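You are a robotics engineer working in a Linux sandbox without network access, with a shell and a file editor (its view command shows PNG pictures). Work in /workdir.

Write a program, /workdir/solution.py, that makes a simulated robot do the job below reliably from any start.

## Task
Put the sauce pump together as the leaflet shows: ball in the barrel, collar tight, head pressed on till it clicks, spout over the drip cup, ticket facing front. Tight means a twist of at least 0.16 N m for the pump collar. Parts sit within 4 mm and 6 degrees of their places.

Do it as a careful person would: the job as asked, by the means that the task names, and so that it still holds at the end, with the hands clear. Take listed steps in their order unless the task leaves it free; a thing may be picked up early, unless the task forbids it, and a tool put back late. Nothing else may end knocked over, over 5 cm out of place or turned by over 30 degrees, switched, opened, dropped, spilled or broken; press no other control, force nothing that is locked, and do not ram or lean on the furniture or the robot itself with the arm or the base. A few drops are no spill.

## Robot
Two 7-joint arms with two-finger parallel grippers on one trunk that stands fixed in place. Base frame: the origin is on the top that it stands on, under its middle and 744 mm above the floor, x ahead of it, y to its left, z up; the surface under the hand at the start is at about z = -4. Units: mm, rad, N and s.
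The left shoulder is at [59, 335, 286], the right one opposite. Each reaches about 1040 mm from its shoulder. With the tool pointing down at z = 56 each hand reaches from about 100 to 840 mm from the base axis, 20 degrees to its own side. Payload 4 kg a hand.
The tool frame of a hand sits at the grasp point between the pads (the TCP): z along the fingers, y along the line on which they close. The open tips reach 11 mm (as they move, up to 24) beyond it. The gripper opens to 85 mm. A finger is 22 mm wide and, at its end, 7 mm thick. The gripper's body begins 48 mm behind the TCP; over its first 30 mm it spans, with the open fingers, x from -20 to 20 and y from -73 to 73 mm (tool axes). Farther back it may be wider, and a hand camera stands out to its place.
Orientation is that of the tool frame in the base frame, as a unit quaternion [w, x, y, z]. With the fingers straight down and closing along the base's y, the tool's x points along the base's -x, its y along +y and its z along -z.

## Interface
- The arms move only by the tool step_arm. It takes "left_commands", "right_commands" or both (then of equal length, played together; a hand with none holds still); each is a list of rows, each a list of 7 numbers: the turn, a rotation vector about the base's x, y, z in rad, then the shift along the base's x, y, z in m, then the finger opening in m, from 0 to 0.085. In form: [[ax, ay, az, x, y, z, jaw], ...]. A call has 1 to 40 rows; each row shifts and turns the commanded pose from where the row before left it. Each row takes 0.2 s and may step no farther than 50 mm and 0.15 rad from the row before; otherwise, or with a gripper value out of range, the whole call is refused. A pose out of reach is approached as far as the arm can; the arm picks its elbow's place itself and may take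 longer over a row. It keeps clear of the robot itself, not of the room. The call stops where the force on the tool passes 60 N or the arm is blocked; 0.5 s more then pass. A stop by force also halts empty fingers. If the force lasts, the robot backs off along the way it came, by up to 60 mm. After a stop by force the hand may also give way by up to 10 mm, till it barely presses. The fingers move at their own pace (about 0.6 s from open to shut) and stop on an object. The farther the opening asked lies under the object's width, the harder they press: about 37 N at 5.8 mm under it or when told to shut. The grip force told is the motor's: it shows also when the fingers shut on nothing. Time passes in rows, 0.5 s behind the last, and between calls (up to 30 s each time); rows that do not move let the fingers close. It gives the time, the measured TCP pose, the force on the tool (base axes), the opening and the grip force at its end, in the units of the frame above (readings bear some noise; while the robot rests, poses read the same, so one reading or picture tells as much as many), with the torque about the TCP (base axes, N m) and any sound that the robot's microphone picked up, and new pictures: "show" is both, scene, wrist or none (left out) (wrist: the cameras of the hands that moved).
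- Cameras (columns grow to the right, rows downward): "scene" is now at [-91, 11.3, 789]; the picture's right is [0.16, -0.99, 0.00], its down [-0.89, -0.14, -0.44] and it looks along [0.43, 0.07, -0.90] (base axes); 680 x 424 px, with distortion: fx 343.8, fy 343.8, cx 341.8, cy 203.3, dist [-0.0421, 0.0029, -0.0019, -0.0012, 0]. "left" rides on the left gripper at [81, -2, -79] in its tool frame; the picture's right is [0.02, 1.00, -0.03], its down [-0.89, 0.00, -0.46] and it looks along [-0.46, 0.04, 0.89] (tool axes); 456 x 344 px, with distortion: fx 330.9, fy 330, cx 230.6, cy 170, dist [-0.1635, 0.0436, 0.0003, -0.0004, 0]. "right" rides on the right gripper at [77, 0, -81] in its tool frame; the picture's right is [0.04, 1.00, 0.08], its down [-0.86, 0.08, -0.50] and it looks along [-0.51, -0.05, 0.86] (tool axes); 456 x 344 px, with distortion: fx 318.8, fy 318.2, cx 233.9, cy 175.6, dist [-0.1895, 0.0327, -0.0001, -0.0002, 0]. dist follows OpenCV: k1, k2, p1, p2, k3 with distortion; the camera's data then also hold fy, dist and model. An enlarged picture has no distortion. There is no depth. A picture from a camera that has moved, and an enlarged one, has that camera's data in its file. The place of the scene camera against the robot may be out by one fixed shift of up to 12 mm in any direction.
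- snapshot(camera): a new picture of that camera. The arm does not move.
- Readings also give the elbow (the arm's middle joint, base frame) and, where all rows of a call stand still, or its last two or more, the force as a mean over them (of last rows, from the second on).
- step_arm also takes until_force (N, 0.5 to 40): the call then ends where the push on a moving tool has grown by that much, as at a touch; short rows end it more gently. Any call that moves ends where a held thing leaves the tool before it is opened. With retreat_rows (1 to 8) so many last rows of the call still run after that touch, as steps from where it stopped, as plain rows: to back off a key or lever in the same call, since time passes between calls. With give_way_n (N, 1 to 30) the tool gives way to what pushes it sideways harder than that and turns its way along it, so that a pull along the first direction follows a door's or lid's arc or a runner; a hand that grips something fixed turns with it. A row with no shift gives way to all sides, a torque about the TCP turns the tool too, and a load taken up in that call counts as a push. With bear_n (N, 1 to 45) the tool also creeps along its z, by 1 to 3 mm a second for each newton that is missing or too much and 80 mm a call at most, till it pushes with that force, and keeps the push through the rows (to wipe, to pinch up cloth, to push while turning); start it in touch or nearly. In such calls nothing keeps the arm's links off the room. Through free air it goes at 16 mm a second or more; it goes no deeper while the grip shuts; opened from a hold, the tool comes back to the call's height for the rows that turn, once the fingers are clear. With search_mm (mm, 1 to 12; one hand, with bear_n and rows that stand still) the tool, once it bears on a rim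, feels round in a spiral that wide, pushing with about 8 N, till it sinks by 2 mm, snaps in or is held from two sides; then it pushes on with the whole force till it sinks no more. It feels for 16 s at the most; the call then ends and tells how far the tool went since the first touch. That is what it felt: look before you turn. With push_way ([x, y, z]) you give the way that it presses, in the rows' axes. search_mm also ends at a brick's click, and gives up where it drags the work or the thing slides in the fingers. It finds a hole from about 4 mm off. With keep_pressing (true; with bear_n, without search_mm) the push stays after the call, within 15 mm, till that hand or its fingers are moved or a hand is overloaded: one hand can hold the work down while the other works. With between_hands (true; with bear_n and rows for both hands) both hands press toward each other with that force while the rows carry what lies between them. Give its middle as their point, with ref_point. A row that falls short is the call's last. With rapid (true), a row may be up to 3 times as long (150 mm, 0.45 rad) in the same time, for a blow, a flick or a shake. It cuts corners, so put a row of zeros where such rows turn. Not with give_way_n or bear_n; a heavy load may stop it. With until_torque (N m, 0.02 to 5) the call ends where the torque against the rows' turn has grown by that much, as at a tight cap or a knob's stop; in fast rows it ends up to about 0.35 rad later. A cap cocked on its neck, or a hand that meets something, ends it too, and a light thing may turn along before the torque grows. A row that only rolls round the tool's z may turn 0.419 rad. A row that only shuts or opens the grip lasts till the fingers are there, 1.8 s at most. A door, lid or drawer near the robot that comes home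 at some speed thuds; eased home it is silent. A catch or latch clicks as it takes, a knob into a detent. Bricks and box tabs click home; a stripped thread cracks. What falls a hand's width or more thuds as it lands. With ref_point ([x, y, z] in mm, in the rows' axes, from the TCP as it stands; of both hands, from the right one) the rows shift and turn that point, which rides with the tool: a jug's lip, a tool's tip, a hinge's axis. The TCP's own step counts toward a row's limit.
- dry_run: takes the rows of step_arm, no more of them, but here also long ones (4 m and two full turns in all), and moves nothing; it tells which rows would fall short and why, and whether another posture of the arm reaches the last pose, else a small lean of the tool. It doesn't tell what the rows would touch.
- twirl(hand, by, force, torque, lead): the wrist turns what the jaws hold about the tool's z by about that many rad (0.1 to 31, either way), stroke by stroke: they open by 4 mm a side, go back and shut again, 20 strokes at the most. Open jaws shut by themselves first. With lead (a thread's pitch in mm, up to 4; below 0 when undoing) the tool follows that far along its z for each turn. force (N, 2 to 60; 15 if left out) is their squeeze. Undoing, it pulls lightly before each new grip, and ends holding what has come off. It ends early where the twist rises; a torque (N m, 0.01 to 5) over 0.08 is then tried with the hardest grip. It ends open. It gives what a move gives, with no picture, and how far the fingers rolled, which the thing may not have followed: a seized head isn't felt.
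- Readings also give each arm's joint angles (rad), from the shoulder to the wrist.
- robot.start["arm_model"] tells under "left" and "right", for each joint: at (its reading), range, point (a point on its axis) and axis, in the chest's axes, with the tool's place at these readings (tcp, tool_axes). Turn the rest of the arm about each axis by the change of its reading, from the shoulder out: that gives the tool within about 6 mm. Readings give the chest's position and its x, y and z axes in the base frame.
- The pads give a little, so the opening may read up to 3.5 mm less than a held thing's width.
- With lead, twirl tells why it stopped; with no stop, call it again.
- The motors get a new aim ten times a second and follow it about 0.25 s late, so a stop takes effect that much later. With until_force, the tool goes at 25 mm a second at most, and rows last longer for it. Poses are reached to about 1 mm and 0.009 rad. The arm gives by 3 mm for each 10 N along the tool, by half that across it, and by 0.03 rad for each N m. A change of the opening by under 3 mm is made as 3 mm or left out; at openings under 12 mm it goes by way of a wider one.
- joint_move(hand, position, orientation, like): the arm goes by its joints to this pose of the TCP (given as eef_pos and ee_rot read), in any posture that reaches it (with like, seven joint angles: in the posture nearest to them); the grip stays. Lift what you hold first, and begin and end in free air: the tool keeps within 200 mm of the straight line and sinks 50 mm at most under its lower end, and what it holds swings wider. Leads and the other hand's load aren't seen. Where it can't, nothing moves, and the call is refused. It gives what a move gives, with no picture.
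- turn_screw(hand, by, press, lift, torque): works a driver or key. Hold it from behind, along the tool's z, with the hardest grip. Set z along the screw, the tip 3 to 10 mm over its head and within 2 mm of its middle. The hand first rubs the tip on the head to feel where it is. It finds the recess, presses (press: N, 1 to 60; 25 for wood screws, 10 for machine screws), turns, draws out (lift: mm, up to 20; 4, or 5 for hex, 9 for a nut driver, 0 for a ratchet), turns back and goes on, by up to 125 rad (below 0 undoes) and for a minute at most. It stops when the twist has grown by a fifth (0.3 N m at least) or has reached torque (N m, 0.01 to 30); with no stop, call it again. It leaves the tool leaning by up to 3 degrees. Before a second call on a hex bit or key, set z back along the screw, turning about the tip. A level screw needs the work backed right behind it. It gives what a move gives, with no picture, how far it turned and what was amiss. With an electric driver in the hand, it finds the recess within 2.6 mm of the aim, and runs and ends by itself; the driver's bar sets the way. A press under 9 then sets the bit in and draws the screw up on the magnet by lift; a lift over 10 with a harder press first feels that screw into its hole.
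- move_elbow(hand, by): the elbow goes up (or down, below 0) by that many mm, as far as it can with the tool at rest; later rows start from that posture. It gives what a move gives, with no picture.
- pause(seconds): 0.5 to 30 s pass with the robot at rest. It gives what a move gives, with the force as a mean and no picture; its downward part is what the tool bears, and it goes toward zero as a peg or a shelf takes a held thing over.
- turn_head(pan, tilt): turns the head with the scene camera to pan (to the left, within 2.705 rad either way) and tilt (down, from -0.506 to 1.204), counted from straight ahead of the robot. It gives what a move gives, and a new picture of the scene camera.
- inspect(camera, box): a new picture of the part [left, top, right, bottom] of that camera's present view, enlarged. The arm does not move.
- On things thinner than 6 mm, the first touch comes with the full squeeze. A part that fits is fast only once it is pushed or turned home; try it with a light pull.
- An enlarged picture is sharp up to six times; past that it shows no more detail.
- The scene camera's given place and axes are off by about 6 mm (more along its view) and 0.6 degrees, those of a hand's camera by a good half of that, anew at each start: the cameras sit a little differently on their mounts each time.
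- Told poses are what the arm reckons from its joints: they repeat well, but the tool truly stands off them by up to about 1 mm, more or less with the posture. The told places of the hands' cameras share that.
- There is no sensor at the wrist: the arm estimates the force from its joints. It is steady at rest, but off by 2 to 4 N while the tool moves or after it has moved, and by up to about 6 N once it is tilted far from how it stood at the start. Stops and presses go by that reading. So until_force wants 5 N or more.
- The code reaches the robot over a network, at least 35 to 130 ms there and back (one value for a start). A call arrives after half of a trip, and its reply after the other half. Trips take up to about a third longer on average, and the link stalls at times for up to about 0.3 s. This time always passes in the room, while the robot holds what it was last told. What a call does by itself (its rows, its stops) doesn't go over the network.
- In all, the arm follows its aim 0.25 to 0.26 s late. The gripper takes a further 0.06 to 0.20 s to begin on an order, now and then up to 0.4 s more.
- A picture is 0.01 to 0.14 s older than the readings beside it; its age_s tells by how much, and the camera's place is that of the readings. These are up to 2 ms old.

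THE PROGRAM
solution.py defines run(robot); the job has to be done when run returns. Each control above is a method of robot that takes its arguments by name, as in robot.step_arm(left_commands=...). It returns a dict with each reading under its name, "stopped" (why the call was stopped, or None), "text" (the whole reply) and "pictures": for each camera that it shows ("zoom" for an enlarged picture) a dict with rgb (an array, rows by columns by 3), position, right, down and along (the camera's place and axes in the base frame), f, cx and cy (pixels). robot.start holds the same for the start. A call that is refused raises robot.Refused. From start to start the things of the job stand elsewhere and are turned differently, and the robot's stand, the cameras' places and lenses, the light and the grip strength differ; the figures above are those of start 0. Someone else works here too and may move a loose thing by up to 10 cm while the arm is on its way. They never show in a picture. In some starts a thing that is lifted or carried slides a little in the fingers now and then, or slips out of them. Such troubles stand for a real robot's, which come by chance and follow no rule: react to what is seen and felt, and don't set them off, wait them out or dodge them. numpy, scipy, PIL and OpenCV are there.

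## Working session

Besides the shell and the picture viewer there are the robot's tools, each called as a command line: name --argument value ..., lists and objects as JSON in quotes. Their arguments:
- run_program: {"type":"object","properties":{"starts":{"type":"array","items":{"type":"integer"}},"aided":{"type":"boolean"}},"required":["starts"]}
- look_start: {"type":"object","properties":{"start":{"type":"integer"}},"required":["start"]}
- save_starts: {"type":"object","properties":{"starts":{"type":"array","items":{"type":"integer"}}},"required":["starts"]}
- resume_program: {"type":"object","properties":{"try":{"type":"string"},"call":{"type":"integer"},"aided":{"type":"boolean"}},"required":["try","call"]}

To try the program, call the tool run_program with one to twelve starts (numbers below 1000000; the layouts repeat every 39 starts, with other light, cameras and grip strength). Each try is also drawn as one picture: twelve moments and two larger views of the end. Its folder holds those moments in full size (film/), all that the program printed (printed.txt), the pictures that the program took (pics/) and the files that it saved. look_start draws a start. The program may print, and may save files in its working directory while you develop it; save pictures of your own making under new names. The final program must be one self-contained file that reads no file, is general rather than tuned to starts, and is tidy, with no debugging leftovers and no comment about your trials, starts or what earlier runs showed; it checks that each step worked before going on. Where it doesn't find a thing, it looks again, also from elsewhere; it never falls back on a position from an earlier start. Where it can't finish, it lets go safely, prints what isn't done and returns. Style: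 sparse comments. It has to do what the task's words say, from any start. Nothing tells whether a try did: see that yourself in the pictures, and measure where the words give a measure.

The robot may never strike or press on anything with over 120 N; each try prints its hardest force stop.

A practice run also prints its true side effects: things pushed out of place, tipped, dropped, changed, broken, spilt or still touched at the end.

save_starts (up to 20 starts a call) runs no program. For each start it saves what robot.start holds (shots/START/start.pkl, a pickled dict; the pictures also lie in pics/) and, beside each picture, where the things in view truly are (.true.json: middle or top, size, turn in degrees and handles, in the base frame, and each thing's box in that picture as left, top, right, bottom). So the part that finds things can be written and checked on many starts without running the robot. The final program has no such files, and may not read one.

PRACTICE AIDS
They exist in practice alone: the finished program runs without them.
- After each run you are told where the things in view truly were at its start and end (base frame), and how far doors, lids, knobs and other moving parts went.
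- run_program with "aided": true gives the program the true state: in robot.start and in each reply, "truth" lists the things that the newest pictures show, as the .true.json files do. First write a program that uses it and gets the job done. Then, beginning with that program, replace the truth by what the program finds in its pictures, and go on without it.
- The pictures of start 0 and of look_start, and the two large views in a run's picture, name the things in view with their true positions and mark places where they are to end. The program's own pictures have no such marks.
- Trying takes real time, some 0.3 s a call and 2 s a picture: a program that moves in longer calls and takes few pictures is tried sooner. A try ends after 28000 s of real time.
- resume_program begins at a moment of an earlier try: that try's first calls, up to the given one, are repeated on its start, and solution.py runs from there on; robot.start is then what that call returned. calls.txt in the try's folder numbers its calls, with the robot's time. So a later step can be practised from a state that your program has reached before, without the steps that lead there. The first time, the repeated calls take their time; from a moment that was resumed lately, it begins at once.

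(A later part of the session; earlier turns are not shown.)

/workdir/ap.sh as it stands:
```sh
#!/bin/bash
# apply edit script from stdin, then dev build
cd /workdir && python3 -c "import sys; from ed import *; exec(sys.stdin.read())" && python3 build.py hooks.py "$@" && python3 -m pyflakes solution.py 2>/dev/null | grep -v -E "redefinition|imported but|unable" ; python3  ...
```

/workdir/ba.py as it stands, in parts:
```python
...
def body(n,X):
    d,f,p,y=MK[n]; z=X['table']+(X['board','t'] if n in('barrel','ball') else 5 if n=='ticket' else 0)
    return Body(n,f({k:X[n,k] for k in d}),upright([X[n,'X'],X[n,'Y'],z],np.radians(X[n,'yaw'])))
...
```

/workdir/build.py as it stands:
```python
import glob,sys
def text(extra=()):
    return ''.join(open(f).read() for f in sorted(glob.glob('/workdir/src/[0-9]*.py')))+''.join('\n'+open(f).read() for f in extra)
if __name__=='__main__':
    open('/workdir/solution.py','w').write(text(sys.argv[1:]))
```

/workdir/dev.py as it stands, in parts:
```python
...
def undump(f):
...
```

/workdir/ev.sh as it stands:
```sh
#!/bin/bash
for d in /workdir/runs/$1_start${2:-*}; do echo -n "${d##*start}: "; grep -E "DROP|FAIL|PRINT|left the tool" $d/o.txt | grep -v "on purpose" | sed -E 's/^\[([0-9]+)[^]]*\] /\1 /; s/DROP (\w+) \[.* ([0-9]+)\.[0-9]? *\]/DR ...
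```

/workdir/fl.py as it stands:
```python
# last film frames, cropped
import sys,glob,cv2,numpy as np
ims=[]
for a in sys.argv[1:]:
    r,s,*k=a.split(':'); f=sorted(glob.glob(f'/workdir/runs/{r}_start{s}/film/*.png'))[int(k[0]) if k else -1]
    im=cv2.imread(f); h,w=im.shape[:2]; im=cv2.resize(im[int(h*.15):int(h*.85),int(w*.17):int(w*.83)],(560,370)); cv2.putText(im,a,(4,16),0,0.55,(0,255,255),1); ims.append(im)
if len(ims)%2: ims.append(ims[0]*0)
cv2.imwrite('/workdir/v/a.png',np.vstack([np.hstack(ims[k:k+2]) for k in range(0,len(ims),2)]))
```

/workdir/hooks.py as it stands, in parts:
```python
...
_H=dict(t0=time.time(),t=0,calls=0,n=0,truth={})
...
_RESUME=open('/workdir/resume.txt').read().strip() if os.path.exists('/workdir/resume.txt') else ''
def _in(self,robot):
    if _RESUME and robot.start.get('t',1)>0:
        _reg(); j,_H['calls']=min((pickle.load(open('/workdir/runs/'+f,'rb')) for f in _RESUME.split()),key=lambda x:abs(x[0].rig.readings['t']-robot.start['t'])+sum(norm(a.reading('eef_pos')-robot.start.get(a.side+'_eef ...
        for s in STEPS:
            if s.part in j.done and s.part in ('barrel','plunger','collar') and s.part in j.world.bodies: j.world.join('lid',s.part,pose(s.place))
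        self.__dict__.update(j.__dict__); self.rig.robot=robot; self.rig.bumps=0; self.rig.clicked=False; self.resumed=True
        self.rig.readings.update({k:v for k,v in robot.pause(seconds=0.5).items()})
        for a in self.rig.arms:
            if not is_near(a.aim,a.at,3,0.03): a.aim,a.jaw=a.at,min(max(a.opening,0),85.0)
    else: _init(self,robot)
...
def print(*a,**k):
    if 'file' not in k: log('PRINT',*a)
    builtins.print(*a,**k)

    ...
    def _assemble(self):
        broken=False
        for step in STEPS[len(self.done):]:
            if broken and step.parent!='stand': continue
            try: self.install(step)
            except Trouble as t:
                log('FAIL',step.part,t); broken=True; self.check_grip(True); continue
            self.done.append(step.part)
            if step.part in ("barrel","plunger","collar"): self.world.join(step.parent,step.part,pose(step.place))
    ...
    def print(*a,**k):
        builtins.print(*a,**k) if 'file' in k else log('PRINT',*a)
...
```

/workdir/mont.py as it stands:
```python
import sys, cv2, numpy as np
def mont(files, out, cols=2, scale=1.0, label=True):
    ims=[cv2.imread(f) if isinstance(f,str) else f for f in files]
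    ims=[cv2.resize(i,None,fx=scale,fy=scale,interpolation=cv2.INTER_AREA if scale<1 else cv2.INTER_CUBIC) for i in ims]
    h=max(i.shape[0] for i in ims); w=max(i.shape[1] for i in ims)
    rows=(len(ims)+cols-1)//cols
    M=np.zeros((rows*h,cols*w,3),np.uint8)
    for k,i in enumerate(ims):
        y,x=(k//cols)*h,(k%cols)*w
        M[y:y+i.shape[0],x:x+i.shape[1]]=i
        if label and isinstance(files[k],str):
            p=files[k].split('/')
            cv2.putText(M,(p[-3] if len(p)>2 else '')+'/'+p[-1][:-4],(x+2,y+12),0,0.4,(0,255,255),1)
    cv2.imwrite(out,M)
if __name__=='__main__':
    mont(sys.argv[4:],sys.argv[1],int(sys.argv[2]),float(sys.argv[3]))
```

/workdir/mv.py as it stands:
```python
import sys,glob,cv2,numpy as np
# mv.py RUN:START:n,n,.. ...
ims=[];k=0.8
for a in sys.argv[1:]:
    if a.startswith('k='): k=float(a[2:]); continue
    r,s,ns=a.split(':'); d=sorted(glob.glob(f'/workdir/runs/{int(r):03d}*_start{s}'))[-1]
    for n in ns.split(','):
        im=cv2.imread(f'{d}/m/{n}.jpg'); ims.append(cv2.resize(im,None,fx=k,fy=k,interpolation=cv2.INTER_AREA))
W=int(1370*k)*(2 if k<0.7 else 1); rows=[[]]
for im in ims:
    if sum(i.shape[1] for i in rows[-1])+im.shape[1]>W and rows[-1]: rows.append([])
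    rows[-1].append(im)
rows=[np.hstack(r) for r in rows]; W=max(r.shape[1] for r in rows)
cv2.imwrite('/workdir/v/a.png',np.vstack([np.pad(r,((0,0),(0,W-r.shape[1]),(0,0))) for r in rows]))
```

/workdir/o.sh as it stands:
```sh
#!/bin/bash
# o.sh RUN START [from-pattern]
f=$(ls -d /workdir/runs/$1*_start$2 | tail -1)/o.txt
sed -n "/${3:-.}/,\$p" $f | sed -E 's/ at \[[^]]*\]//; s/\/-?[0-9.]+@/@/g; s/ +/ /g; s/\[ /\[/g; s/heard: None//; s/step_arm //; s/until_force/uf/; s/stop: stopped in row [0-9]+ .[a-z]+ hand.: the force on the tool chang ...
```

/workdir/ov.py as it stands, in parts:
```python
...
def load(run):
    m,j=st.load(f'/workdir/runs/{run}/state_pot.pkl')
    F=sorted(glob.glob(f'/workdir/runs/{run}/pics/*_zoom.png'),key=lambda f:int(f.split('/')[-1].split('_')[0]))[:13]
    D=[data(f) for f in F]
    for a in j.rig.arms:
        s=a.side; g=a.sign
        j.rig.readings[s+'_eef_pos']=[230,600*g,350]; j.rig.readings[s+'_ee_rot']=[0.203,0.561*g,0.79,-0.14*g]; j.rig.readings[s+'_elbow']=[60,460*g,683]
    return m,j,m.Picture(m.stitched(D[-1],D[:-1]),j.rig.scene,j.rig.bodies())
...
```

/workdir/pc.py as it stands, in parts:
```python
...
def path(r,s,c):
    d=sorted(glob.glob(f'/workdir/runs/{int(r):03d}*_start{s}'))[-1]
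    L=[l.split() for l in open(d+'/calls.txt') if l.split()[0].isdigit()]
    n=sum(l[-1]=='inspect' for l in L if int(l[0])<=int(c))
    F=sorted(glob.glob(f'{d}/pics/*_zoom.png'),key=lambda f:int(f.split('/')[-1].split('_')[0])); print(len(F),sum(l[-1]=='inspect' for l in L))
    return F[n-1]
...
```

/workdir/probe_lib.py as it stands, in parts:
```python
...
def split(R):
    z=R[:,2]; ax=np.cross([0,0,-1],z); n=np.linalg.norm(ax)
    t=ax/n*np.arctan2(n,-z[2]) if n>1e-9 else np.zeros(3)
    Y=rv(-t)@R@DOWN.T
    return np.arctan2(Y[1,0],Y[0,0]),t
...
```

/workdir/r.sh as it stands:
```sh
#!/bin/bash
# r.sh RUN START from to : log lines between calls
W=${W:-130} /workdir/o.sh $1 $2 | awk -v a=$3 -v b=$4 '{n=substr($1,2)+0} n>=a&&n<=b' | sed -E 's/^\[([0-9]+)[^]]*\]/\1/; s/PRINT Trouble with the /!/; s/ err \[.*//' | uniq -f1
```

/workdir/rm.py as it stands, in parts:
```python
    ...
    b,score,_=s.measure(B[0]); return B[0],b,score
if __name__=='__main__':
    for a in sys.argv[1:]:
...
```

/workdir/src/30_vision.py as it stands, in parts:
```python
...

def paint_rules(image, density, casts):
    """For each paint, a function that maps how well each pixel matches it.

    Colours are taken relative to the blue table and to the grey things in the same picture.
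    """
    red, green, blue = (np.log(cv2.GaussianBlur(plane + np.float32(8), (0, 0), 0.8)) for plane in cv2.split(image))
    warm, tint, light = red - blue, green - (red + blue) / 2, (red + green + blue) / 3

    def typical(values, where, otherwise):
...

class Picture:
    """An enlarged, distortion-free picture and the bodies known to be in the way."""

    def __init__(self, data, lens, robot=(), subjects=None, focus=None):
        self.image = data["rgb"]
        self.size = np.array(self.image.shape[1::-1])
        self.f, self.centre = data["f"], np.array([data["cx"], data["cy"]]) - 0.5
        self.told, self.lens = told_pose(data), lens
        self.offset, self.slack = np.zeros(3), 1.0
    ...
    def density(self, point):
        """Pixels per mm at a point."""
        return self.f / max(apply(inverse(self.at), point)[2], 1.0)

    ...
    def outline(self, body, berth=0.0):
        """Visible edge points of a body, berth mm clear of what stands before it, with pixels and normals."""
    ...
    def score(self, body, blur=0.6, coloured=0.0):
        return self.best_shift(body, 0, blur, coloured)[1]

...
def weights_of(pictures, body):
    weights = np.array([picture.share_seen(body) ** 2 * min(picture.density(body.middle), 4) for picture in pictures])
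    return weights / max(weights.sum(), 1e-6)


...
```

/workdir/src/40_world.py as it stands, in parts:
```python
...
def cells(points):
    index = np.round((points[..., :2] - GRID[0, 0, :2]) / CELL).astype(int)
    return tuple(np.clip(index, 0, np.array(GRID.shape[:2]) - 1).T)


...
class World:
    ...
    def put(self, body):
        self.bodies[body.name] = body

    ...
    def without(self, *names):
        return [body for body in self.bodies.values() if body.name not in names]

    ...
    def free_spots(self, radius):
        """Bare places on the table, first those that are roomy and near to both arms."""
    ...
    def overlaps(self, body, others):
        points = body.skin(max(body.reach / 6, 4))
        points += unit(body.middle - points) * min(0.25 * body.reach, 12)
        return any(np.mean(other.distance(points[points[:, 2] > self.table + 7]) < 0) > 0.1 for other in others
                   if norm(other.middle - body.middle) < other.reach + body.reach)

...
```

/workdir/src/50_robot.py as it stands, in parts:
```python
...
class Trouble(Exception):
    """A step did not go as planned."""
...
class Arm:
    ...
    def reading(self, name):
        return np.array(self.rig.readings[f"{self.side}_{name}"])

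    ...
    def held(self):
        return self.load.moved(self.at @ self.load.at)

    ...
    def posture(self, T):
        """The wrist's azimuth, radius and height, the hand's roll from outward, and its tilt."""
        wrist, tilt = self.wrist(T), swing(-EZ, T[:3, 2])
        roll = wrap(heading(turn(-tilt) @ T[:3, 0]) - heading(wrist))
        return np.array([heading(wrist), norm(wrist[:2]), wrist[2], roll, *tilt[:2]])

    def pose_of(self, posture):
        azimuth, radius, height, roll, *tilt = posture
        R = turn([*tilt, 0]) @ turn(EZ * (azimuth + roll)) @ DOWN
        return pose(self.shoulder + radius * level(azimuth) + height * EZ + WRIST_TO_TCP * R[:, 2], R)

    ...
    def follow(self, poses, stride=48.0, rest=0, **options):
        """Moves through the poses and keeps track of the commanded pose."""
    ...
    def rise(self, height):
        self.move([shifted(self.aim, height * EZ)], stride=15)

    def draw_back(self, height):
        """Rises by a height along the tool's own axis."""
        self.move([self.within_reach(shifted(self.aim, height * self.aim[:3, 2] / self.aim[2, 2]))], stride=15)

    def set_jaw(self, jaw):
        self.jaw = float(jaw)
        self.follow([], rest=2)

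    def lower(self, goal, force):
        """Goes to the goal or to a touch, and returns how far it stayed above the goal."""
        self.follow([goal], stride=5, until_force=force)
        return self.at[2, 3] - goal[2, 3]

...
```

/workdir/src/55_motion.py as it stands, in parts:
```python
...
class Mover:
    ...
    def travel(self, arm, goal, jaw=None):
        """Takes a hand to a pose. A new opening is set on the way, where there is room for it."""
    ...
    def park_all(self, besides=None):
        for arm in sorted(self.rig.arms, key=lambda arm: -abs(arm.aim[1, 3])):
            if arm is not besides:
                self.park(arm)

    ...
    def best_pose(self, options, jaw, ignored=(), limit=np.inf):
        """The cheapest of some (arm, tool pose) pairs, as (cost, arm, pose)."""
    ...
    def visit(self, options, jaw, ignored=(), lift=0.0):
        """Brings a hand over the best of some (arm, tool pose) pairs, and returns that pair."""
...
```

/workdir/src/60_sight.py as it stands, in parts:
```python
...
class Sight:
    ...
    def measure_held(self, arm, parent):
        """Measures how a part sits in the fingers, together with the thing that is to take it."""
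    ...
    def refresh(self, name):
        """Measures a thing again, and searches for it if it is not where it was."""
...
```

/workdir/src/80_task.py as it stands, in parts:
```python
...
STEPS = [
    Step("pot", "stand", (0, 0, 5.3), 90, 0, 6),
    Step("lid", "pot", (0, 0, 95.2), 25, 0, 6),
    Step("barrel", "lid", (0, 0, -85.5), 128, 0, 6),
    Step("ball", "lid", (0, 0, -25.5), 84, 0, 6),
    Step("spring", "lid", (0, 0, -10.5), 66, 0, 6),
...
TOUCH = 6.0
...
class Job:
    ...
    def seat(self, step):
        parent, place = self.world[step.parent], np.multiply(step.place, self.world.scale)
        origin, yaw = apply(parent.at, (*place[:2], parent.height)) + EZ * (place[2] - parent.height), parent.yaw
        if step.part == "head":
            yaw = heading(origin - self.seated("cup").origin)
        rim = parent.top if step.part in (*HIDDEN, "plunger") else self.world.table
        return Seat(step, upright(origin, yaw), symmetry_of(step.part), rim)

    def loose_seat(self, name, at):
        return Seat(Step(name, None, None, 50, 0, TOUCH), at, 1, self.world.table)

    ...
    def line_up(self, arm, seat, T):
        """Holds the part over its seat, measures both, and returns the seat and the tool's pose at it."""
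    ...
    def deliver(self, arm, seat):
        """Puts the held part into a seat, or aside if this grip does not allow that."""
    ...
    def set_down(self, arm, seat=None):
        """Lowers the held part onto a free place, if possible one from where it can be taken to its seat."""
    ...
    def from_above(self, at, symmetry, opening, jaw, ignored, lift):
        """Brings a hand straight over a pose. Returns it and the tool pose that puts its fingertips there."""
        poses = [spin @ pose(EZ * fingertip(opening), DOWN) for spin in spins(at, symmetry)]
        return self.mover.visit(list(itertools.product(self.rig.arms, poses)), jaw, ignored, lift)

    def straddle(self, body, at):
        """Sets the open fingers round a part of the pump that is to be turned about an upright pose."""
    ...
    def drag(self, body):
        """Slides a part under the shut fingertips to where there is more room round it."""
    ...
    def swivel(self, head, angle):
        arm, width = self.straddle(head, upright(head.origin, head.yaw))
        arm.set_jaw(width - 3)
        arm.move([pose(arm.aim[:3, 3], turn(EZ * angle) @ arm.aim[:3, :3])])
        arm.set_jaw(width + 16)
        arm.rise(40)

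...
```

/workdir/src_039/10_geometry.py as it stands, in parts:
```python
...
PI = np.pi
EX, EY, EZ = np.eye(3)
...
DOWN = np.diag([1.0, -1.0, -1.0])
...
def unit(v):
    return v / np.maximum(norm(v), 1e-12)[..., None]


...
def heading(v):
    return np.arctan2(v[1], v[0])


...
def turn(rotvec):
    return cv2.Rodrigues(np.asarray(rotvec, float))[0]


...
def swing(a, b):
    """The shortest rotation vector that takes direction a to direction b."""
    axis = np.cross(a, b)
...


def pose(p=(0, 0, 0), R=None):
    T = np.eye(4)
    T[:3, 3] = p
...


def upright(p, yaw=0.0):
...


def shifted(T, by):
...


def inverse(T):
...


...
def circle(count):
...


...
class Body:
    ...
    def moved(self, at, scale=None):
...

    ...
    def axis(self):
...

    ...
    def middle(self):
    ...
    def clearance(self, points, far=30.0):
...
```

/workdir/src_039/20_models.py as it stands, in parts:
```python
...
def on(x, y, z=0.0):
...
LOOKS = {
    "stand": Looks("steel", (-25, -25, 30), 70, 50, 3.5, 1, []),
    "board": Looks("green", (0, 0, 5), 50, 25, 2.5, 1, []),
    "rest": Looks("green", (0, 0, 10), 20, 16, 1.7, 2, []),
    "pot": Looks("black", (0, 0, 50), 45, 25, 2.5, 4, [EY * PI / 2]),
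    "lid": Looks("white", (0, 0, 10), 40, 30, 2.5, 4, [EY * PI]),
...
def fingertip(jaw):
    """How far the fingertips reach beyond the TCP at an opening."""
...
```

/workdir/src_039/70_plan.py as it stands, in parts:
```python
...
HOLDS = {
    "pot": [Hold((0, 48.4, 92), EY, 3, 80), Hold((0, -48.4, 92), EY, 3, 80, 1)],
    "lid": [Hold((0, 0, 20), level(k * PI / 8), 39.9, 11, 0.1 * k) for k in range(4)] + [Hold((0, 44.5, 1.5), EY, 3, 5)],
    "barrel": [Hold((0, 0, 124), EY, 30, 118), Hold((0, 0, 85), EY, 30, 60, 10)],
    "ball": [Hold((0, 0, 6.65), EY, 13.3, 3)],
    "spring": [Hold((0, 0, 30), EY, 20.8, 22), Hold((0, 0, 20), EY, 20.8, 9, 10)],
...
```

```bash
cd /workdir && ./ap.sh <<'EOF'
sub('55','''        if abs(arm.reading("joint angles")[2]) > 1.5 and not arm.load:
            with suppress(Trouble):
                self.travel(arm, arm.pose_of([0, 400, 440, 0, 0, 0]))
''','''        joints = np.abs(arm.reading("joint angles"))
        if joints[0] > 2.8 or joints[2] > 1.5 and not arm.load:
            with suppress(Trouble):
                self.travel(arm, arm.pose_of([0, 400, 440, arm.posture(arm.aim)[3], 0, 0]))
''')
EOF
cat > t36.py <<'EOF'
from dev import *
import dev,multiprocessing as mp
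src=open('src_039/30_vision.py').read(); ns=dict(dev.__dict__); exec(src[src.index('def paint_rules'):src.index('class Picture')],ns)
old,new=ns['paint_rules'],dev.paint_rules
def one(d):
    out=[]; H=[{},{}]
    for n in range(1,90):
        f=f'{d}/m/{n}.pkl'
        if not os.path.exists(f): continue
        P,B,R,L=undump(f)
        if not B[0]: continue
        for p in P:
            s=[]
            for k,fn in enumerate((old,new)):
                p.__dict__['rules']=fn(p.image,p.density(p.focus),H[k].setdefault(p.lens.name,[])); p._paints={}
                s.append(p.score(B[0],0.5,0.85))
            if abs(s[0]-s[1])>0.06: out.append(f'{n}{B[0].name[:3]}{p.lens.name[0]} {s[0]:.2f}>{s[1]:.2f}')
    return d[5:],out,{k:round(float(np.median(v,0)[2]),2) for k,v in H[1].items()}
if __name__=='__main__':
    for r in mp.Pool(4).map(one,sorted(glob.glob('runs/039_*')+glob.glob('runs/040_*'))): print(r[0],list(r[2].values()),*r[1],sep=' | ')
EOF
python3 t36.py
```

```text
039_start20 | [-0.45, -0.37, -0.32]
039_start21 | [-0.3, -0.31, -0.37]
039_start22 | [-0.54, -0.55, -0.56]
039_start23 | [-0.31, -0.48, -0.38]
039_start24 | [-0.49, -0.45, -0.44]
039_start25 | [-0.54, -0.42, -0.5]
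039_start26 | [-0.3, -0.33, -0.33]
039_start49 | [-0.37, -0.3, -0.33]
040_start78 | [-0.34, -0.26, -0.31]
040_start79 | [-0.69, -0.67, -0.7] | 2boar 0.38>0.54 | 18balr 0.51>0.77 | 43cupl 0.16>0.38 | 44cupl 0.17>0.39 | 45cupl 0.16>0.36 | 46cupl 0.17>0.39 | 52cupl 0.15>0.36 | 53cupl 0.17>0.41 | 54cupl 0.16>0.37 | 55cupl 0.17>0.42
040_start80 | [-0.47, -0.45, -0.49]
040_start83 | [-0.39, -0.35, -0.31]
040_start87 | [-0.6, -0.49, -0.54] | 29balr 0.53>0.71 | 31balr 0.52>0.67 | 32balr 0.51>0.71
040_start92 | [-0.41, -0.31, -0.21]
040_start94 | [-0.75, -0.63, -0.34] | 46sprl 0.08>0.19 | 47sprl 0.09>0.25 | 61sprl 0.08>0.18 | 62sprl 0.09>0.25 | 85cupr 0.29>0.36
040_start97 | [-0.46, -0.44, -0.45]
```

```bash
cd /workdir && ./ap.sh <<'EOF'
# ticket
sub('70','''# how far along the part the fingertips go, and a cost for holds that are meant for tight places.
Hold = namedtuple("Hold", "point across width floor cost", defaults=[0.0])''','''# how far along the part the fingertips go, a cost for holds that are meant for tight places, and the most lean.
PAD, LEAN = 11.0, 0.96
Hold = namedtuple("Hold", "point across width floor cost lean", defaults=[0.0, LEAN])''')
sub('70','''Hold((0, 0, 38), EY, 52.2, 16, 10)],
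}
SLENDER = "barrel", "ball", "spring", "plunger"
PAD, LEAN = 11.0, 0.96
''','''Hold((0, 0, 22), EY, 52.2, 14, 10, 0.21)],
}
SLENDER = "barrel", "ball", "spring", "plunger", "ticket"
''')
sub('70','''        if abs(down @ y) < 0.45 and (to_floor''','''        if abs(tilt) <= hold.lean and abs(down @ y) < 0.45 and (to_floor''')
sub('70''',''' - LEAN - (-0.15 if body.name == "ticket" else 0.3), 0)''',''' - LEAN - 0.3, 0)''')
sub('80','''        if load.name == "ticket":
            _, T = self.line_up(arm, self.loose_seat(load.name, T @ load.at), T)
''','')
sub('80','''        self.set_down(arm, seat)

''','''        if arm.load.name == "ticket" and abs(arm.load.at[2, 0]) > 0.96 and seat.step.parent:
            self.deliver(self.hand_over(arm), seat)
        else:
            self.set_down(arm, seat)

    def hand_over(self, giver):
        """Passes the ticket, held flat by its edges, to the other hand, which takes it by its faces."""
        taker, = (arm for arm in self.rig.arms if arm is not giver)
        hold, jaw, top = HOLDS["ticket"][0], 18.0, unit(EZ - giver.sign * EY)
        grips = spins(upright(EZ * (hold.floor * self.world.scale + fingertip(hold.width)), PI / 2) @ pose(R=DOWN), 2)

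        def grip_at(at):
            return self.mover.best_pose([(taker, at @ grip) for grip in grips], jaw)[2]

        for _ in range(2):
            face = top * (1, 1, -1) * np.sign(giver.load.at[2, 0])
            places = [pose(spot + z * EZ, np.c_[face, np.cross(top, face), top])
                      for spot in self.world.free_spots(20) for z in (200, 300)]
            self.mover.visit([(giver, at @ inverse(giver.load.at)) for at in places if grip_at(at) is not None], giver.opening)
            self.sight.measure_held(giver, None)
            if giver.held.axis[2] > 0:
                break
        T = grip_at(giver.held.at)
        if T is None:
            raise Trouble("the other hand cannot take it over")
        self.mover.travel(taker, T @ on(0, 0, -45), jaw)
        if taker.lower(T, TOUCH + 2) < 2:
            taker.set_jaw(0)
        if not taker.is_gripping:
            taker.set_jaw(jaw)
            taker.draw_back(30)
            raise Trouble("the other hand did not get hold of it")
        taker.load, giver.load = giver.held.moved(inverse(taker.at) @ giver.held.at), None
        giver.set_jaw(giver.opening + 14)
        giver.draw_back(40)
        return taker

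''')
# topple and drag
cut('80','    def from_above(','    def straddle(','''    def from_above(self, at, symmetry, opening, jaw, ignored, lift, lean=0.0):
        """Brings a hand over a pose. Returns it and the tool pose that puts its fingertips there."""
        poses = [spin @ pose(R=turn(EY * tilt)) @ pose((15 * tilt, 0, fingertip(opening)), DOWN)
                 for spin in spins(at, symmetry) for tilt in {lean, -lean}]
        return self.mover.visit(list(itertools.product(self.rig.arms, poses)), jaw, ignored, lift)

''')
cut('80','    def drag(','    def swivel(','''    def drag(self, body):
        """Slides a part under the shut fingertips to where there is more room round it."""
        way, top = self.world.way_out(body, self.rig.fixtures), pose((*body.middle[:2], body.top))
        try:
            arm, T = self.from_above(top, 0, 0, 0, [body.name], 15)
        except Trouble:
            arm, T = self.from_above(top, 0, 0, 0, [body.name], 15, lean=0.45)
        arm.lower(shifted(T, EZ * (body.foot - body.top)), TOUCH)
        arm.follow([shifted(arm.aim, way)], stride=3, bear_n=TOUCH, push_way=[0, 0, -1])
        arm.rise(15 + (T - arm.aim)[2, 3])
        self.world.put(body.moved(shifted(body.at, way)))

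    def topple(self, pot, way):
        """Tips the pot over a lower edge, with the shut fingertips on the edge above it."""
        arm, T = self.from_above(upright(pot.middle + (way + EZ) * pot.height / 2, heading(way)), 2, 0, 0, ["pot"], 15)
        arm.lower(shifted(T, -10 * EZ), TOUCH)
        arc = [shifted(arm.aim, pot.height * (np.sin(a) * way + (np.cos(a) - 1) * EZ)) for a in np.arange(1, 11) / 10]
        arm.follow(arc, stride=4, bear_n=TOUCH)
        arm.lower(shifted(arm.aim, 45 * way), 2 * TOUCH)
        arm.rise(15 + (T - arm.aim)[2, 3])
        self.world.put(toppled(pot, way))

    def make_room(self, body):
        """Shifts a part that cannot be gripped as it lies. A fallen pot is tipped toward standing."""
        way = self.world.way_over(body, self.rig.fixtures) if body.name == "pot" and body.axis[2] < 0.3 else None
        if way is None:
            self.drag(body)
        else:
            self.topple(body, way)
        self.mover.park_all()
        self.sight.refresh(body.name)

''')
sub('80','self.drag(self.world[name])','self.make_room(self.world[name])')
cut('40','    def way_out(','    def overlaps(','''    def room_gauge(self, body, fixtures):
        """A function that tells how much room a body has after a level shift."""
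        points = np.vstack([other.cloud for other in self.without(body.name) + fixtures])
        points = points[points[:, 2] > body.foot + 2]
        return lambda shift: min(body.clearance(points - shift, 30 + body.reach), self.margin[cells(body.middle + shift)] - 40)

    def way_out(self, body, fixtures):
        """A level shift that takes a body away from the things round it, lengthwise if it would roll."""
        room, rolls = self.room_gauge(body, fixtures), not LOOKS[body.name].symmetry and abs(body.axis[2]) < 0.7
        choices, least = [], min(room(0) - 2, 0)
        for way in circle(2 if rolls else 24) @ turn(EZ * heading(body.axis)).T:
            rooms = [room(way * length) for length in range(10, 150, 10)]
            choices += [(rooms[k] - k - 20 * max(least - min(rooms[:k]), 0), way * (10 * k + 10)) for k in range(2, 14)]
        return max(choices, key=first)[1]

    def way_over(self, pot, fixtures):
        """The level way in which a fallen pot has room to be tipped toward standing, if there is one."""
        room = self.room_gauge(pot, fixtures)
        ways = unit((-pot.axis[None] if pot.axis[2] > -0.7 else circle(4) @ pot.at[:3, :3].T) * (1, 1, 0))
        ways = [way for way in ways if min(room(way * length) for length in (100, 140)) > 0]
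        return max(ways, key=lambda way: room(220 * way), default=None)

''')
sub('40','''class World:''','''def toppled(cube, way):
    edge = pose(cube.middle + (way - EZ) * cube.height / 2)
    return cube.moved(edge @ pose(R=turn(swing(EZ, way))) @ inverse(edge) @ cube.at)


class World:''')
# head
sub('80','''        if body.name == "head" and not self.rig.clicked:''','''        if body.name == "head" and not (self.rig.clicked or "head" in self.fastened):''')
EOF
for s in 79 83 94 97 92 87; do echo "== $s"; ./ev.sh 040 $s; ls runs/040_start$s/state_[0-9]*.pkl | sed 's/.*state_//; s/.pkl//' | sort -n | tr '\n' ' '; echo; done
```

```text
== 79
79: 133 DROP pot z237|4x 241 neither hand can get there.|277 FAIL pot|300 DROP cup z90|4x 356 cup is not seen in fingers.|423 FAIL cup|4x 461 neither hand can get there.|494 FAIL ticket|
111 134 241 253 265 277 301 357 387 415 443 461 472 483 
== 83
83: 192 DROP lid z182|243 DROP ball z149|320 DROP spring z225|450 DROP collar z264|592 DROP head z159|783 no way to grip head.|885 DROP cup z52|904 DROP ticket z302|4x 997 no way to grip ticket.|1055 FAIL ticket|
105 164 167 193 196 222 225 244 298 303 321 381 386 433 436 451 532 558 570 573 593 692 764 783 804 844 864 867 886 888 905 953 977 997 1016 1036 
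== 94
94: 183 DROP lid z175|267 DROP spring z211|2x 425 spring is nowhere to be seen.|562 FAIL spring|579 DROP cup z115|742 DROP ticket z208|3x 791 ticket has turned in fingers.|
126 155 158 184 187 213 216 242 247 268 425 562 580 692 716 718 743 792 872 906 947 1070 1090 1180 1206 1229 
== 97
97: 206 DROP barrel z246|4x 323 neither hand can get there.|353 FAIL barrel|373 DROP cup z60|458 DROP ticket z302|
118 146 149 182 185 207 323 333 343 353 374 427 429 459 520 546 
== 92
92: 189 DROP barrel z175|328 DROP plunger z72|328 neither hand can get there.|379 no way to grip plunger.|446 DROP collar z228|4x 618 neither hand can get there.|636 FAIL collar|4x 643 neither hand can get there.|664 FAIL cup|4x 670 neither hand can get there.|688 FAIL ticket|
104 132 135 164 167 190 239 242 271 276 304 309 329 379 429 432 447 618 624 630 636 643 650 657 664 670 676 682 
== 87
87: 252 DROP ball z113|339 DROP spring z216|464 DROP collar z152|636 DROP head z241|912 DROP cup z269|1035 DROP ticket z205|
105 164 167 200 203 230 233 253 317 322 340 398 403 446 449 465 548 569 601 614 617 637 736 807 841 877 897 900 913 997 1017 1019 1036 1107 
```

```bash
cd /workdir && ./ap.sh <<'EOF'
sub('hooks.py','''j,_H['calls']=min((pickle.load(open('/workdir/runs/'+f,'rb')) for f in _RESUME.split()),''','''j,_H['calls'],_H['only']=min(((*pickle.load(open('/workdir/runs/'+f.split(':')[0],'rb')),f.split(':')[1:]) for f in _RESUME.split()),''')
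sub('hooks.py','''self.resumed=True
''','''self.resumed=True
        for l in self.rig.lenses: l.casts=[c for c in l.casts if len(c)==3]
''')
sub('hooks.py','''        for step in STEPS[len(self.done):]:
            if broken''','''        for step in [s for s in STEPS if s.part in _H.get('only',[])] or STEPS[len(self.done):]:
            if step.part in self.done: self.done.remove(step.part)
            if broken''')
EOF
echo '{"none":1}' > drop.json
echo "040_start79/state_134.pkl:pot 040_start83/state_905.pkl:ticket 040_start94/state_743.pkl:ticket 040_start94/state_268.pkl:spring 040_start97/state_207.pkl:barrel 040_start92/state_447.pkl:collar 040_start80/state_207.pkl:pot 040_start97/state_459.pkl:ticket 040_start87/state_1036.pkl:ticket" > resume.txt
```

```text
(no output)
```

resume_program --try "040_start79" --call 134 --aided true

```text
start 79: the program ran to its end; ended at 315 s after 212 calls; force stops 0; side effects: none; picture: runs/044_start79/film.png
truly, at the start (base frame, mm): square sauce pot middle [314.0, 216.0, 46.0], turned 136.0 degrees; sauce pot lid middle [114.0, 125.0, 8.0], turned 12.0 degrees; pump barrel middle [425.0, -206.0, 66.0], turned -109.0 degrees; valve ball middle [353.0, -202.0, 6.0], turned -14.0 degrees; pump spring middle [180.0, -37.0, 11.0], turned 175.0 degrees; pump plunger middle [474.0, -156.0, 28.0], turned 34.0 degrees; drip cup middle [168.0, -321.0, 7.0], turned -82.0 degrees; oyster sauce ticket middle [304.0, 388.0, 22.0], turned 96.0 degrees; pump collar middle [132.0, -93.0, 10.0], turned 0.0 degrees; pump head middle [356.0, -362.0, 7.0], turned -65.0 degrees; leaflet middle [524.0, 98.0, 125.0], turned -88.0 degrees; draining board middle [375.0, -206.0, 16.0], turned -86.0 degrees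; tasting cups carton middle [624.0, -438.0, 96.0], turned -95.0 degrees
truly, at the end (base frame, mm): square sauce pot middle [230.0, 416.0, 53.0], turned 5.0 degrees; sauce pot lid middle [114.0, 125.0, 8.0], turned 12.0 degrees; pump barrel middle [425.0, -206.0, 66.0], turned -109.0 degrees; valve ball middle [353.0, -202.0, 6.0], turned -14.0 degrees; pump spring middle [180.0, -37.0, 11.0], turned 175.0 degrees; pump plunger middle [474.0, -156.0, 28.0], turned 34.0 degrees; drip cup middle [168.0, -321.0, 7.0], turned -82.0 degrees; oyster sauce ticket middle [301.0, 504.0, -4.0], turned 106.0 degrees; pump collar middle [132.0, -93.0, 10.0], turned 0.0 degrees; pump head middle [356.0, -362.0, 7.0], turned -65.0 degrees; ticket rest middle [305.0, 388.0, 2.0], turned -84.0 degrees; child shirts carton middle [467.0, 853.0, 100.0], turned -89.0 degrees
```

resume_program --try "040_start97" --call 459 --aided true

```text
start 97: the program ran to its end; ended at 557 s after 136 calls; force stops 0; side effects: none; picture: runs/045_start97/film.png
truly, at the start (base frame, mm): square sauce pot middle [356.0, 499.0, 46.0], turned -153.0 degrees; sauce pot lid middle [205.0, 279.0, 11.0], turned -61.0 degrees; pump barrel middle [426.0, -112.0, 65.0], turned 159.0 degrees; valve ball middle [347.0, -133.0, 9.0], turned 66.0 degrees; pump spring middle [355.0, -18.0, 14.0], turned 153.0 degrees; pump plunger middle [401.0, -21.0, 30.0], turned -53.0 degrees; drip cup middle [243.0, -65.0, 9.0], turned -54.0 degrees; oyster sauce ticket middle [185.0, 445.0, 24.0], turned 91.0 degrees; pump collar middle [144.0, -192.0, 12.0], turned 13.0 degrees; pump head middle [209.0, -293.0, 10.0], turned 111.0 degrees; leaflet middle [524.0, 216.0, 120.0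], turned -91.0 degrees; draining board middle [386.0, -129.0, 18.0], turned -91.0 degrees; tasting cups carton middle [586.0, -330.0, 102.0], turned -89.0 degrees; tasting cups carton middle [494.0, 588.0, 102.0], turned -65.0 degrees; ticket rest middle [185.0, 445.0, 4.0], turned -89.0 degrees
truly, at the end (base frame, mm): square sauce pot middle [277.0, 132.0, 52.0], turned -86.0 degrees; sauce pot lid middle [278.0, 133.0, 109.0], turned -86.0 degrees; pump barrel middle [476.0, -262.0, 12.0], turned -165.0 degrees; valve ball middle [263.0, -85.0, 3.0], turned 53.0 degrees; pump spring middle [355.0, -18.0, 14.0], turned 153.0 degrees; pump plunger middle [401.0, -21.0, 30.0], turned -53.0 degrees; drip cup middle [186.0, 124.0, 15.0], turned -58.0 degrees; oyster sauce ticket middle [237.0, 32.0, 26.0], turned -86.0 degrees; pump collar middle [144.0, -192.0, 12.0], turned 13.0 degrees; pump head middle [209.0, -293.0, 10.0], turned 111.0 degrees; tasting cups carton middle [494.0, 588.0, 102.0], turned -65.0 degrees; ticket rest middle [185.0, 445.0, 4.0], turned -89.0 degrees
```

```bash
cd /workdir && ./r.sh 044 79 200 400 | cut -c1-170 | head -50; echo; ./r.sh 045 97 500 700 | cut -c1-170 | head -30; python3 fl.py 044:79:0 044:79:5 044:79:11 045:97:4 045:97:5 045:97:6
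```

```text
200 m9 ticket 0.07 s0.00@0.4 l0.00@0.7 r0.00@0.5 tilt 9.3
233 m10 ticket 0.03 s0.00@0.5 l0.19@0.6 r-0.02@1.0 tilt 3.3
236 m11 ticket 0.08 s0.00@0.4 l0.14@0.6 r-0.04@0.3 tilt 1.1
239 m12 ticket 0.32 s0.00@0.2 l0.48@0.6 r0.08@0.4 tilt 8.4
243 m13 ticket 0.04 l0.01@0.6 r0.08@0.5 tilt 4.8
245 m14 ticket 0.85 l0.89@1.0 r0.63@0.4 tilt 90.2
245 plan pot 0.1r left cost 4.0 grip 1.2 tilt 5 roll -0.5
251 m15 pot 0.53 s0.54@0.7 l0.50@0.9 r0.60@1.0 tilt 9.3
253 left {'uf': 8.0} pos [224.8, 471.4, 131.8] F [-1.8, 3.4, 1.8] open 17.1 TOUCH 
255 !pot: the fingers did not get hold of the pot.
255 miss pot 401.7 0.1 10.4
265 plan pot 0.1r left cost 4.7 grip 3.0 tilt 15 roll -0.1
270 m16 pot 0.55 s0.52@0.5 l0.53@0.8 r0.65@1.0 tilt 9.6
270 plan pot 0.1r left cost 4.8 grip 3.0 tilt 26 roll 0.7
275 m17 pot 0.55 s0.62@0.6 l0.36@0.6 r0.73@1.0 tilt 9.8
277 left {'uf': 8.0} pos [268.6, 429.8, 139.4] F [-2.0, 1.7, 1.8] open 17.1 TOUCH 
279 !pot: the fingers did not get hold of the pot.
279 miss pot 403.5 2.3 10.0
288 plan pot 0.2r left cost 5.6 grip 3.0 tilt 14 roll -0.1
293 m18 pot 0.63 s0.61@0.5 l0.60@0.8 r0.68@1.0 tilt 10.1
295 left {'uf': 8.0} pos [233.1, 366.2, 132.6] F [-1.6, -0.2, 2.5] open 17.1 TOUCH 
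297 !pot: the fingers did not get hold of the pot.
297 miss pot 399.2 2.0 10.3
306 plan pot 0.2r right cost 5.5 grip 0.3 tilt 10 roll -1.3
310 !pot: there is no clear way for the right hand.
310 miss pot 399.2 2.0 10.3
320 plan pot 0.2r right cost 6.3 grip 1.2 tilt 16 roll 0.3
320 !pot: there is no clear way for the right hand.
320 miss pot 399.2 2.0 10.3
330 plan pot 0.4r left cost 8.9 grip 5.7 tilt 36 roll 0.2
337 m19 pot 0.36 s0.55@0.7 l0.15@0.8 r0.69@1.0 tilt 9.7
339 left {'uf': 8.0} pos [171.8, 421.9, 122.6] F [-2.1, 1.3, 2.5] open 16.8 TOUCH 
341 !pot: the fingers did not get hold of the pot.
341 FAIL pot the pot could not be put in its place
345 END maxrss 306 cpu 43

501 m4 ticket 0.83 s0.85@0.7 l0.87@1.0 r0.73@0.8 tilt 89.4
503 left {'uf': 6.0} pos [385.1, 466.0, 15.8] F [-0.1, -1.9, 4.0] open 60.8 TOUCH 
504 left {'uf': 8.0} pos [383.4, 466.6, 17.6] F [-0.7, -2.6, 0.4] open 65.0 stop: 
511 m5 ticket 0.79 s0.73@0.6 l0.79@1.0 r0.79@1.0 tilt 45.0
515 right {'uf': 8.0} pos [385.4, -9.4, 231.7] F [2.7, 2.0, 0.3] open 17.9 stop: 
527 m6 ticket 0.41 s0.00@0.0 l0.00@0.0 r0.35@0.4 tilt 1.4
530 m7 ticket 0.42 s0.00@0.0 l0.00@0.0 r0.33@0.5 tilt 4.6
530 slide [-0.6 -0.2 -11.3] [-0.3 -1.6 -0.6]
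534 m8 ticket 0.47 s0.00@0.0 l0.00@0.0 r0.34@0.5 tilt 10.1
534 slide [2.9 0.5 -1.6] [-0.8 9.9 -0.3]
537 m9 ticket 0.86 s0.85@0.4 l0.00@0.0 tilt 8.0
537 slide [-2.8 -0. 12.5] [-0.2 -8.4 0.1]
541 m10 ticket 0.37 s0.00@0.0 l0.00@0.0 r0.30@0.4 tilt 4.3
544 m11 ticket 0.37 s0.00@0.0 l0.00@0.1 r0.33@0.5 tilt 4.0
544 slide [-0.7 0.3 -11.1] [0.3 -4.5 -0.5]
548 m12 ticket 0.43 s0.00@0.0 l0.00@0.0 r0.31@0.6 tilt 4.4
551 m13 ticket 0.35 s0.00@0.0 l0.00@0.1 r0.25@0.8 tilt 0.2
551 slide [-1.8 0.9 -7.9] [-2.1 3.7 -0.2]
551 !ticket: the ticket does not line up.
552 plan ticket 0.1r right cost 6.2 grip 1.4 tilt 12 roll -2.4
555 right {'uf': 6.0} pos [568.0, -87.9, 47.6] F [-0.3, 1.1, 1.4] open 3.4 TOUCH 
559 m14 ticket 0.69 s0.62@1.0 r0.79@1.0 tilt 0.7
559 miss ticket 351.5 0.4 152.6
565 plan ticket 0.1r right cost 6.5 grip 1.4 tilt 11 roll -2.5
571 m15 ticket 0.86 s0.90@1.0 r0.83@0.8 tilt 0.4
571 plan ticket 0.1r right cost 6.6 grip 1.4 tilt 12 roll -2.5
575 m16 ticket 0.90 s0.89@1.0 r0.90@0.8 tilt 0.3
577 right {'uf': 8.0} pos [569.1, -85.6, 50.6] F [-0.2, 0.6, 0.5] open 16.0 stop: 
584 m17 ticket 0.72 s0.90@0.3 l0.00@0.0 r0.60@0.6 tilt 0.3
584 slide [-0.1 0. 0.3] [-0.2 0. 0.1]
```

View /workdir/v/a.png

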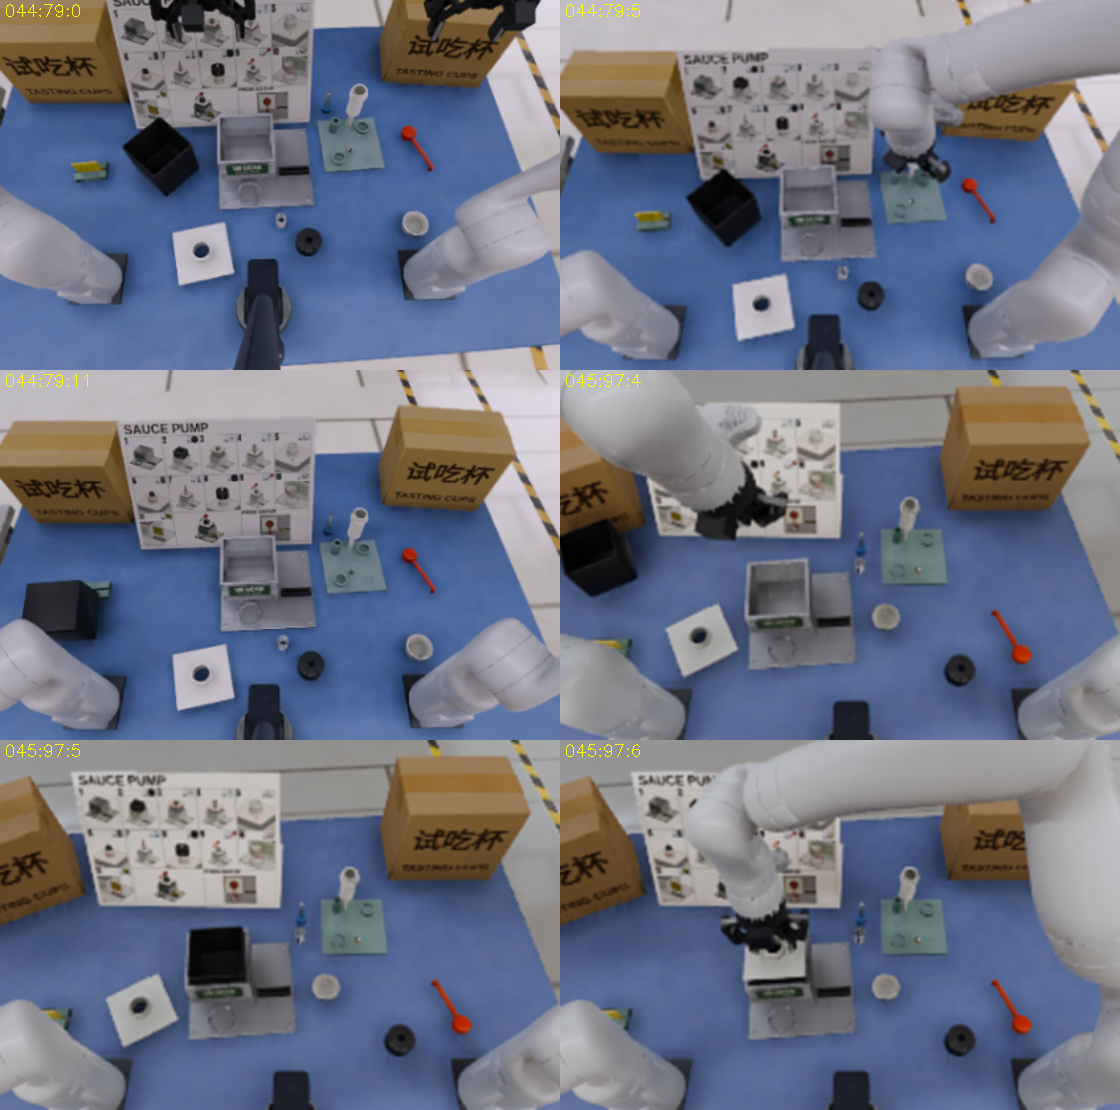

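```bash
cd /workdir && python3 mv.py k=0.7 045:97:5,7,9,17 044:79:15; cat > t37.py <<'EOF'
from dev import *
def faces(b):
    c=on(0,0,b.height/2)
    return [b.moved(b.at@c@pose(R=turn(v))@inverse(c)) for v in [0*EZ,EX*PI,*circle(4)*PI/2]]
for a in sys.argv[1:]:
    r,s,ns=a.split(':')
    for n in ns.split(','):
        P,B,R,L=undump(f'runs/{r}_start{s}/m/{n}.pkl'); 
        if B[0].name!='pot': continue
        w=weights_of(P,B[0]); print(a,n,end=' ')
        for f in faces(B[0]):
            N=np.array([len(p.outline(f)[0]) for p in P]); S=np.array([p.score(f,0.5) for p in P])
            print(f'| {f.axis[2]:4.1f} {w@S:.2f} {w@N:.0f} {w@(N*(S-0.4)):.0f}',end=' ')
        print()
EOF
python3 t37.py 044:79:15,16,17,18 040:80:25,26 $(for s in 20 21 22 23 24 25 26 49; do echo 039:$s:$(grep -E "m[0-9]+ pot" runs/039_start$s/o.txt | sed -E 's/.* m([0-9]+) pot.*/\1/' | sed -n '1p;$p' | paste -sd,); done); ./r.sh 044 79 130 200 | cut -c1-150
```

```text
044:79:15,16,17,18 15 |  1.0 0.52 223 28 | -1.0 0.52 223 28 |  0.0 0.44 193 7 |  0.2 0.38 228 -5 | -0.0 0.44 193 6 | -0.2 0.37 228 -6 
044:79:15,16,17,18 16 |  1.0 0.58 195 36 | -1.0 0.56 195 33 | -0.0 0.48 176 13 |  0.2 0.41 168 -6 |  0.0 0.49 176 14 | -0.2 0.42 168 -5 
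044:79:15,16,17,18 17 |  1.0 0.62 212 45 | -1.0 0.61 212 43 | -0.0 0.49 207 16 |  0.2 0.42 183 -9 |  0.0 0.49 207 16 | -0.2 0.42 183 -9 
044:79:15,16,17,18 18 |  1.0 0.64 193 48 | -1.0 0.63 193 47 | -0.0 0.55 175 20 |  0.2 0.46 158 2 |  0.0 0.55 175 20 | -0.2 0.46 158 3 
040:80:25,26 25 |  1.0 0.90 231 115 | -1.0 0.90 231 115 | -0.0 0.57 223 39 |  0.0 0.58 219 43 |  0.0 0.59 223 43 | -0.0 0.57 219 42 
040:80:25,26 26 |  1.0 0.88 208 100 | -1.0 0.88 208 99 | -0.0 0.63 206 49 |  0.0 0.57 201 38 |  0.0 0.63 206 50 | -0.0 0.55 201 34 
039:20:3,17 3 |  1.0 0.92 232 120 | -1.0 0.92 232 121 |  0.0 0.52 225 25 |  0.0 0.51 224 23 | -0.0 0.51 225 24 | -0.0 0.51 224 24 
039:20:3,17 17 |  1.0 0.84 161 70 | -1.0 0.82 161 67 | -0.0 0.46 106 7 |  0.0 0.50 88 8 |  0.0 0.46 106 7 | -0.0 0.50 88 8 
039:21:3,18 3 |  1.0 0.90 231 115 | -1.0 0.90 231 115 |  0.0 0.60 225 43 |  0.0 0.53 224 27 | -0.0 0.59 225 40 | -0.0 0.53 224 27 
039:21:3,18 18 |  1.0 0.86 171 78 | -1.0 0.86 171 78 |  0.0 0.64 130 35 | -0.0 0.59 113 23 | -0.0 0.65 130 38 |  0.0 0.59 113 23 
039:22:3,20 3 |  1.0 0.90 238 120 | -1.0 0.91 238 122 |  0.0 0.57 235 40 |  0.0 0.59 237 45 | -0.0 0.56 235 38 | -0.0 0.58 237 44 
039:22:3,20 20 |  1.0 0.81 153 63 | -1.0 0.81 153 63 | -0.0 0.56 81 12 |  0.0 0.43 101 3 |  0.0 0.56 81 12 | -0.0 0.43 101 3 
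039:23:3,21 3 |  1.0 0.93 224 118 | -1.0 0.93 224 118 |  0.0 0.65 214 55 |  0.0 0.65 176 43 | -0.0 0.67 214 57 | -0.0 0.65 176 43 
039:23:3,21 21 |  1.0 0.84 160 70 | -1.0 0.84 160 70 |  0.0 0.59 87 16 |  0.0 0.46 108 7 | -0.0 0.59 87 16 | -0.0 0.46 108 7 
039:24:3,22 3 |  1.0 0.89 228 112 | -1.0 0.89 228 112 |  0.0 0.51 218 22 |  0.0 0.55 219 29 | -0.0 0.51 218 21 | -0.0 0.55 219 30 
039:24:3,22 22 |  1.0 0.86 175 80 | -1.0 0.86 175 79 |  0.0 0.72 121 40 | -0.0 0.62 121 27 | -0.0 0.72 121 40 |  0.0 0.62 121 27 
039:25:3,21 3 |  1.0 0.90 228 115 | -1.0 0.91 228 116 |  0.0 0.43 219 8 |  0.0 0.43 219 6 | -0.0 0.43 219 8 | -0.0 0.43 219 5 
039:25:3,21 21 |  1.0 0.80 158 62 | -1.0 0.81 158 63 | -0.0 0.36 105 -5 | -0.0 0.42 84 -1 |  0.0 0.36 105 -5 |  0.0 0.42 84 -1 
039:26:3,19 3 |  1.0 0.87 227 106 | -1.0 0.87 227 107 |  0.0 0.54 216 27 | -0.0 0.48 214 13 | -0.0 0.55 216 28 |  0.0 0.47 214 11 
039:26:3,19 19 |  1.0 0.82 168 70 | -1.0 0.82 168 70 | -0.0 0.48 117 9 |  0.0 0.68 119 33 |  0.0 0.48 117 9 | -0.0 0.67 119 31 
039:49:3,28 3 |  1.0 0.86 230 106 | -1.0 0.86 230 105 |  0.0 0.42 215 4 |  0.0 0.50 226 23 | -0.0 0.42 215 4 | -0.0 0.50 226 22 
039:49:3,28 28 |  1.0 0.86 175 80 | -1.0 0.85 175 78 |  0.0 0.47 118 8 |  0.0 0.67 137 40 | -0.0 0.47 118 8 | -0.0 0.67 137 40 
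134 STEP pot
137 m1 pot 0.03 s0.02@0.8 l0.03@0.7 r-0.01@0.7 tilt 1.8
157 m2 pot 0.30 s0.31@0.7 l0.35@1.0 r0.27@1.0 tilt 1.6
163 m3 pot 0.39 s0.36@0.5 l0.39@1.0 r0.38@1.0 tilt 3.0
166 m4 pot 0.40 s0.34@0.5 l0.36@1.0 r0.48@1.0 tilt 3.0
171 m5 pot 0.48 s0.44@0.5 l0.46@1.0 r0.48@1.0 tilt 6.7
174 m6 pot 0.31 s0.15@0.8 l0.33@1.0 r0.66@1.0 tilt 90.8
177 settle s1 20cpu 3
180 m7 pot 0.45 s0.31@0.8 l0.56@1.0 r0.54@1.0 tilt 88.3
180 miss pot 399.8 0.2 8.2
195 m8 ticket 0.06 s0.00@0.4 l0.00@1.0 r-0.00@0.2 tilt 10.0
200 m9 ticket 0.07 s0.00@0.4 l0.00@0.7 r0.00@0.5 tilt 9.3
```

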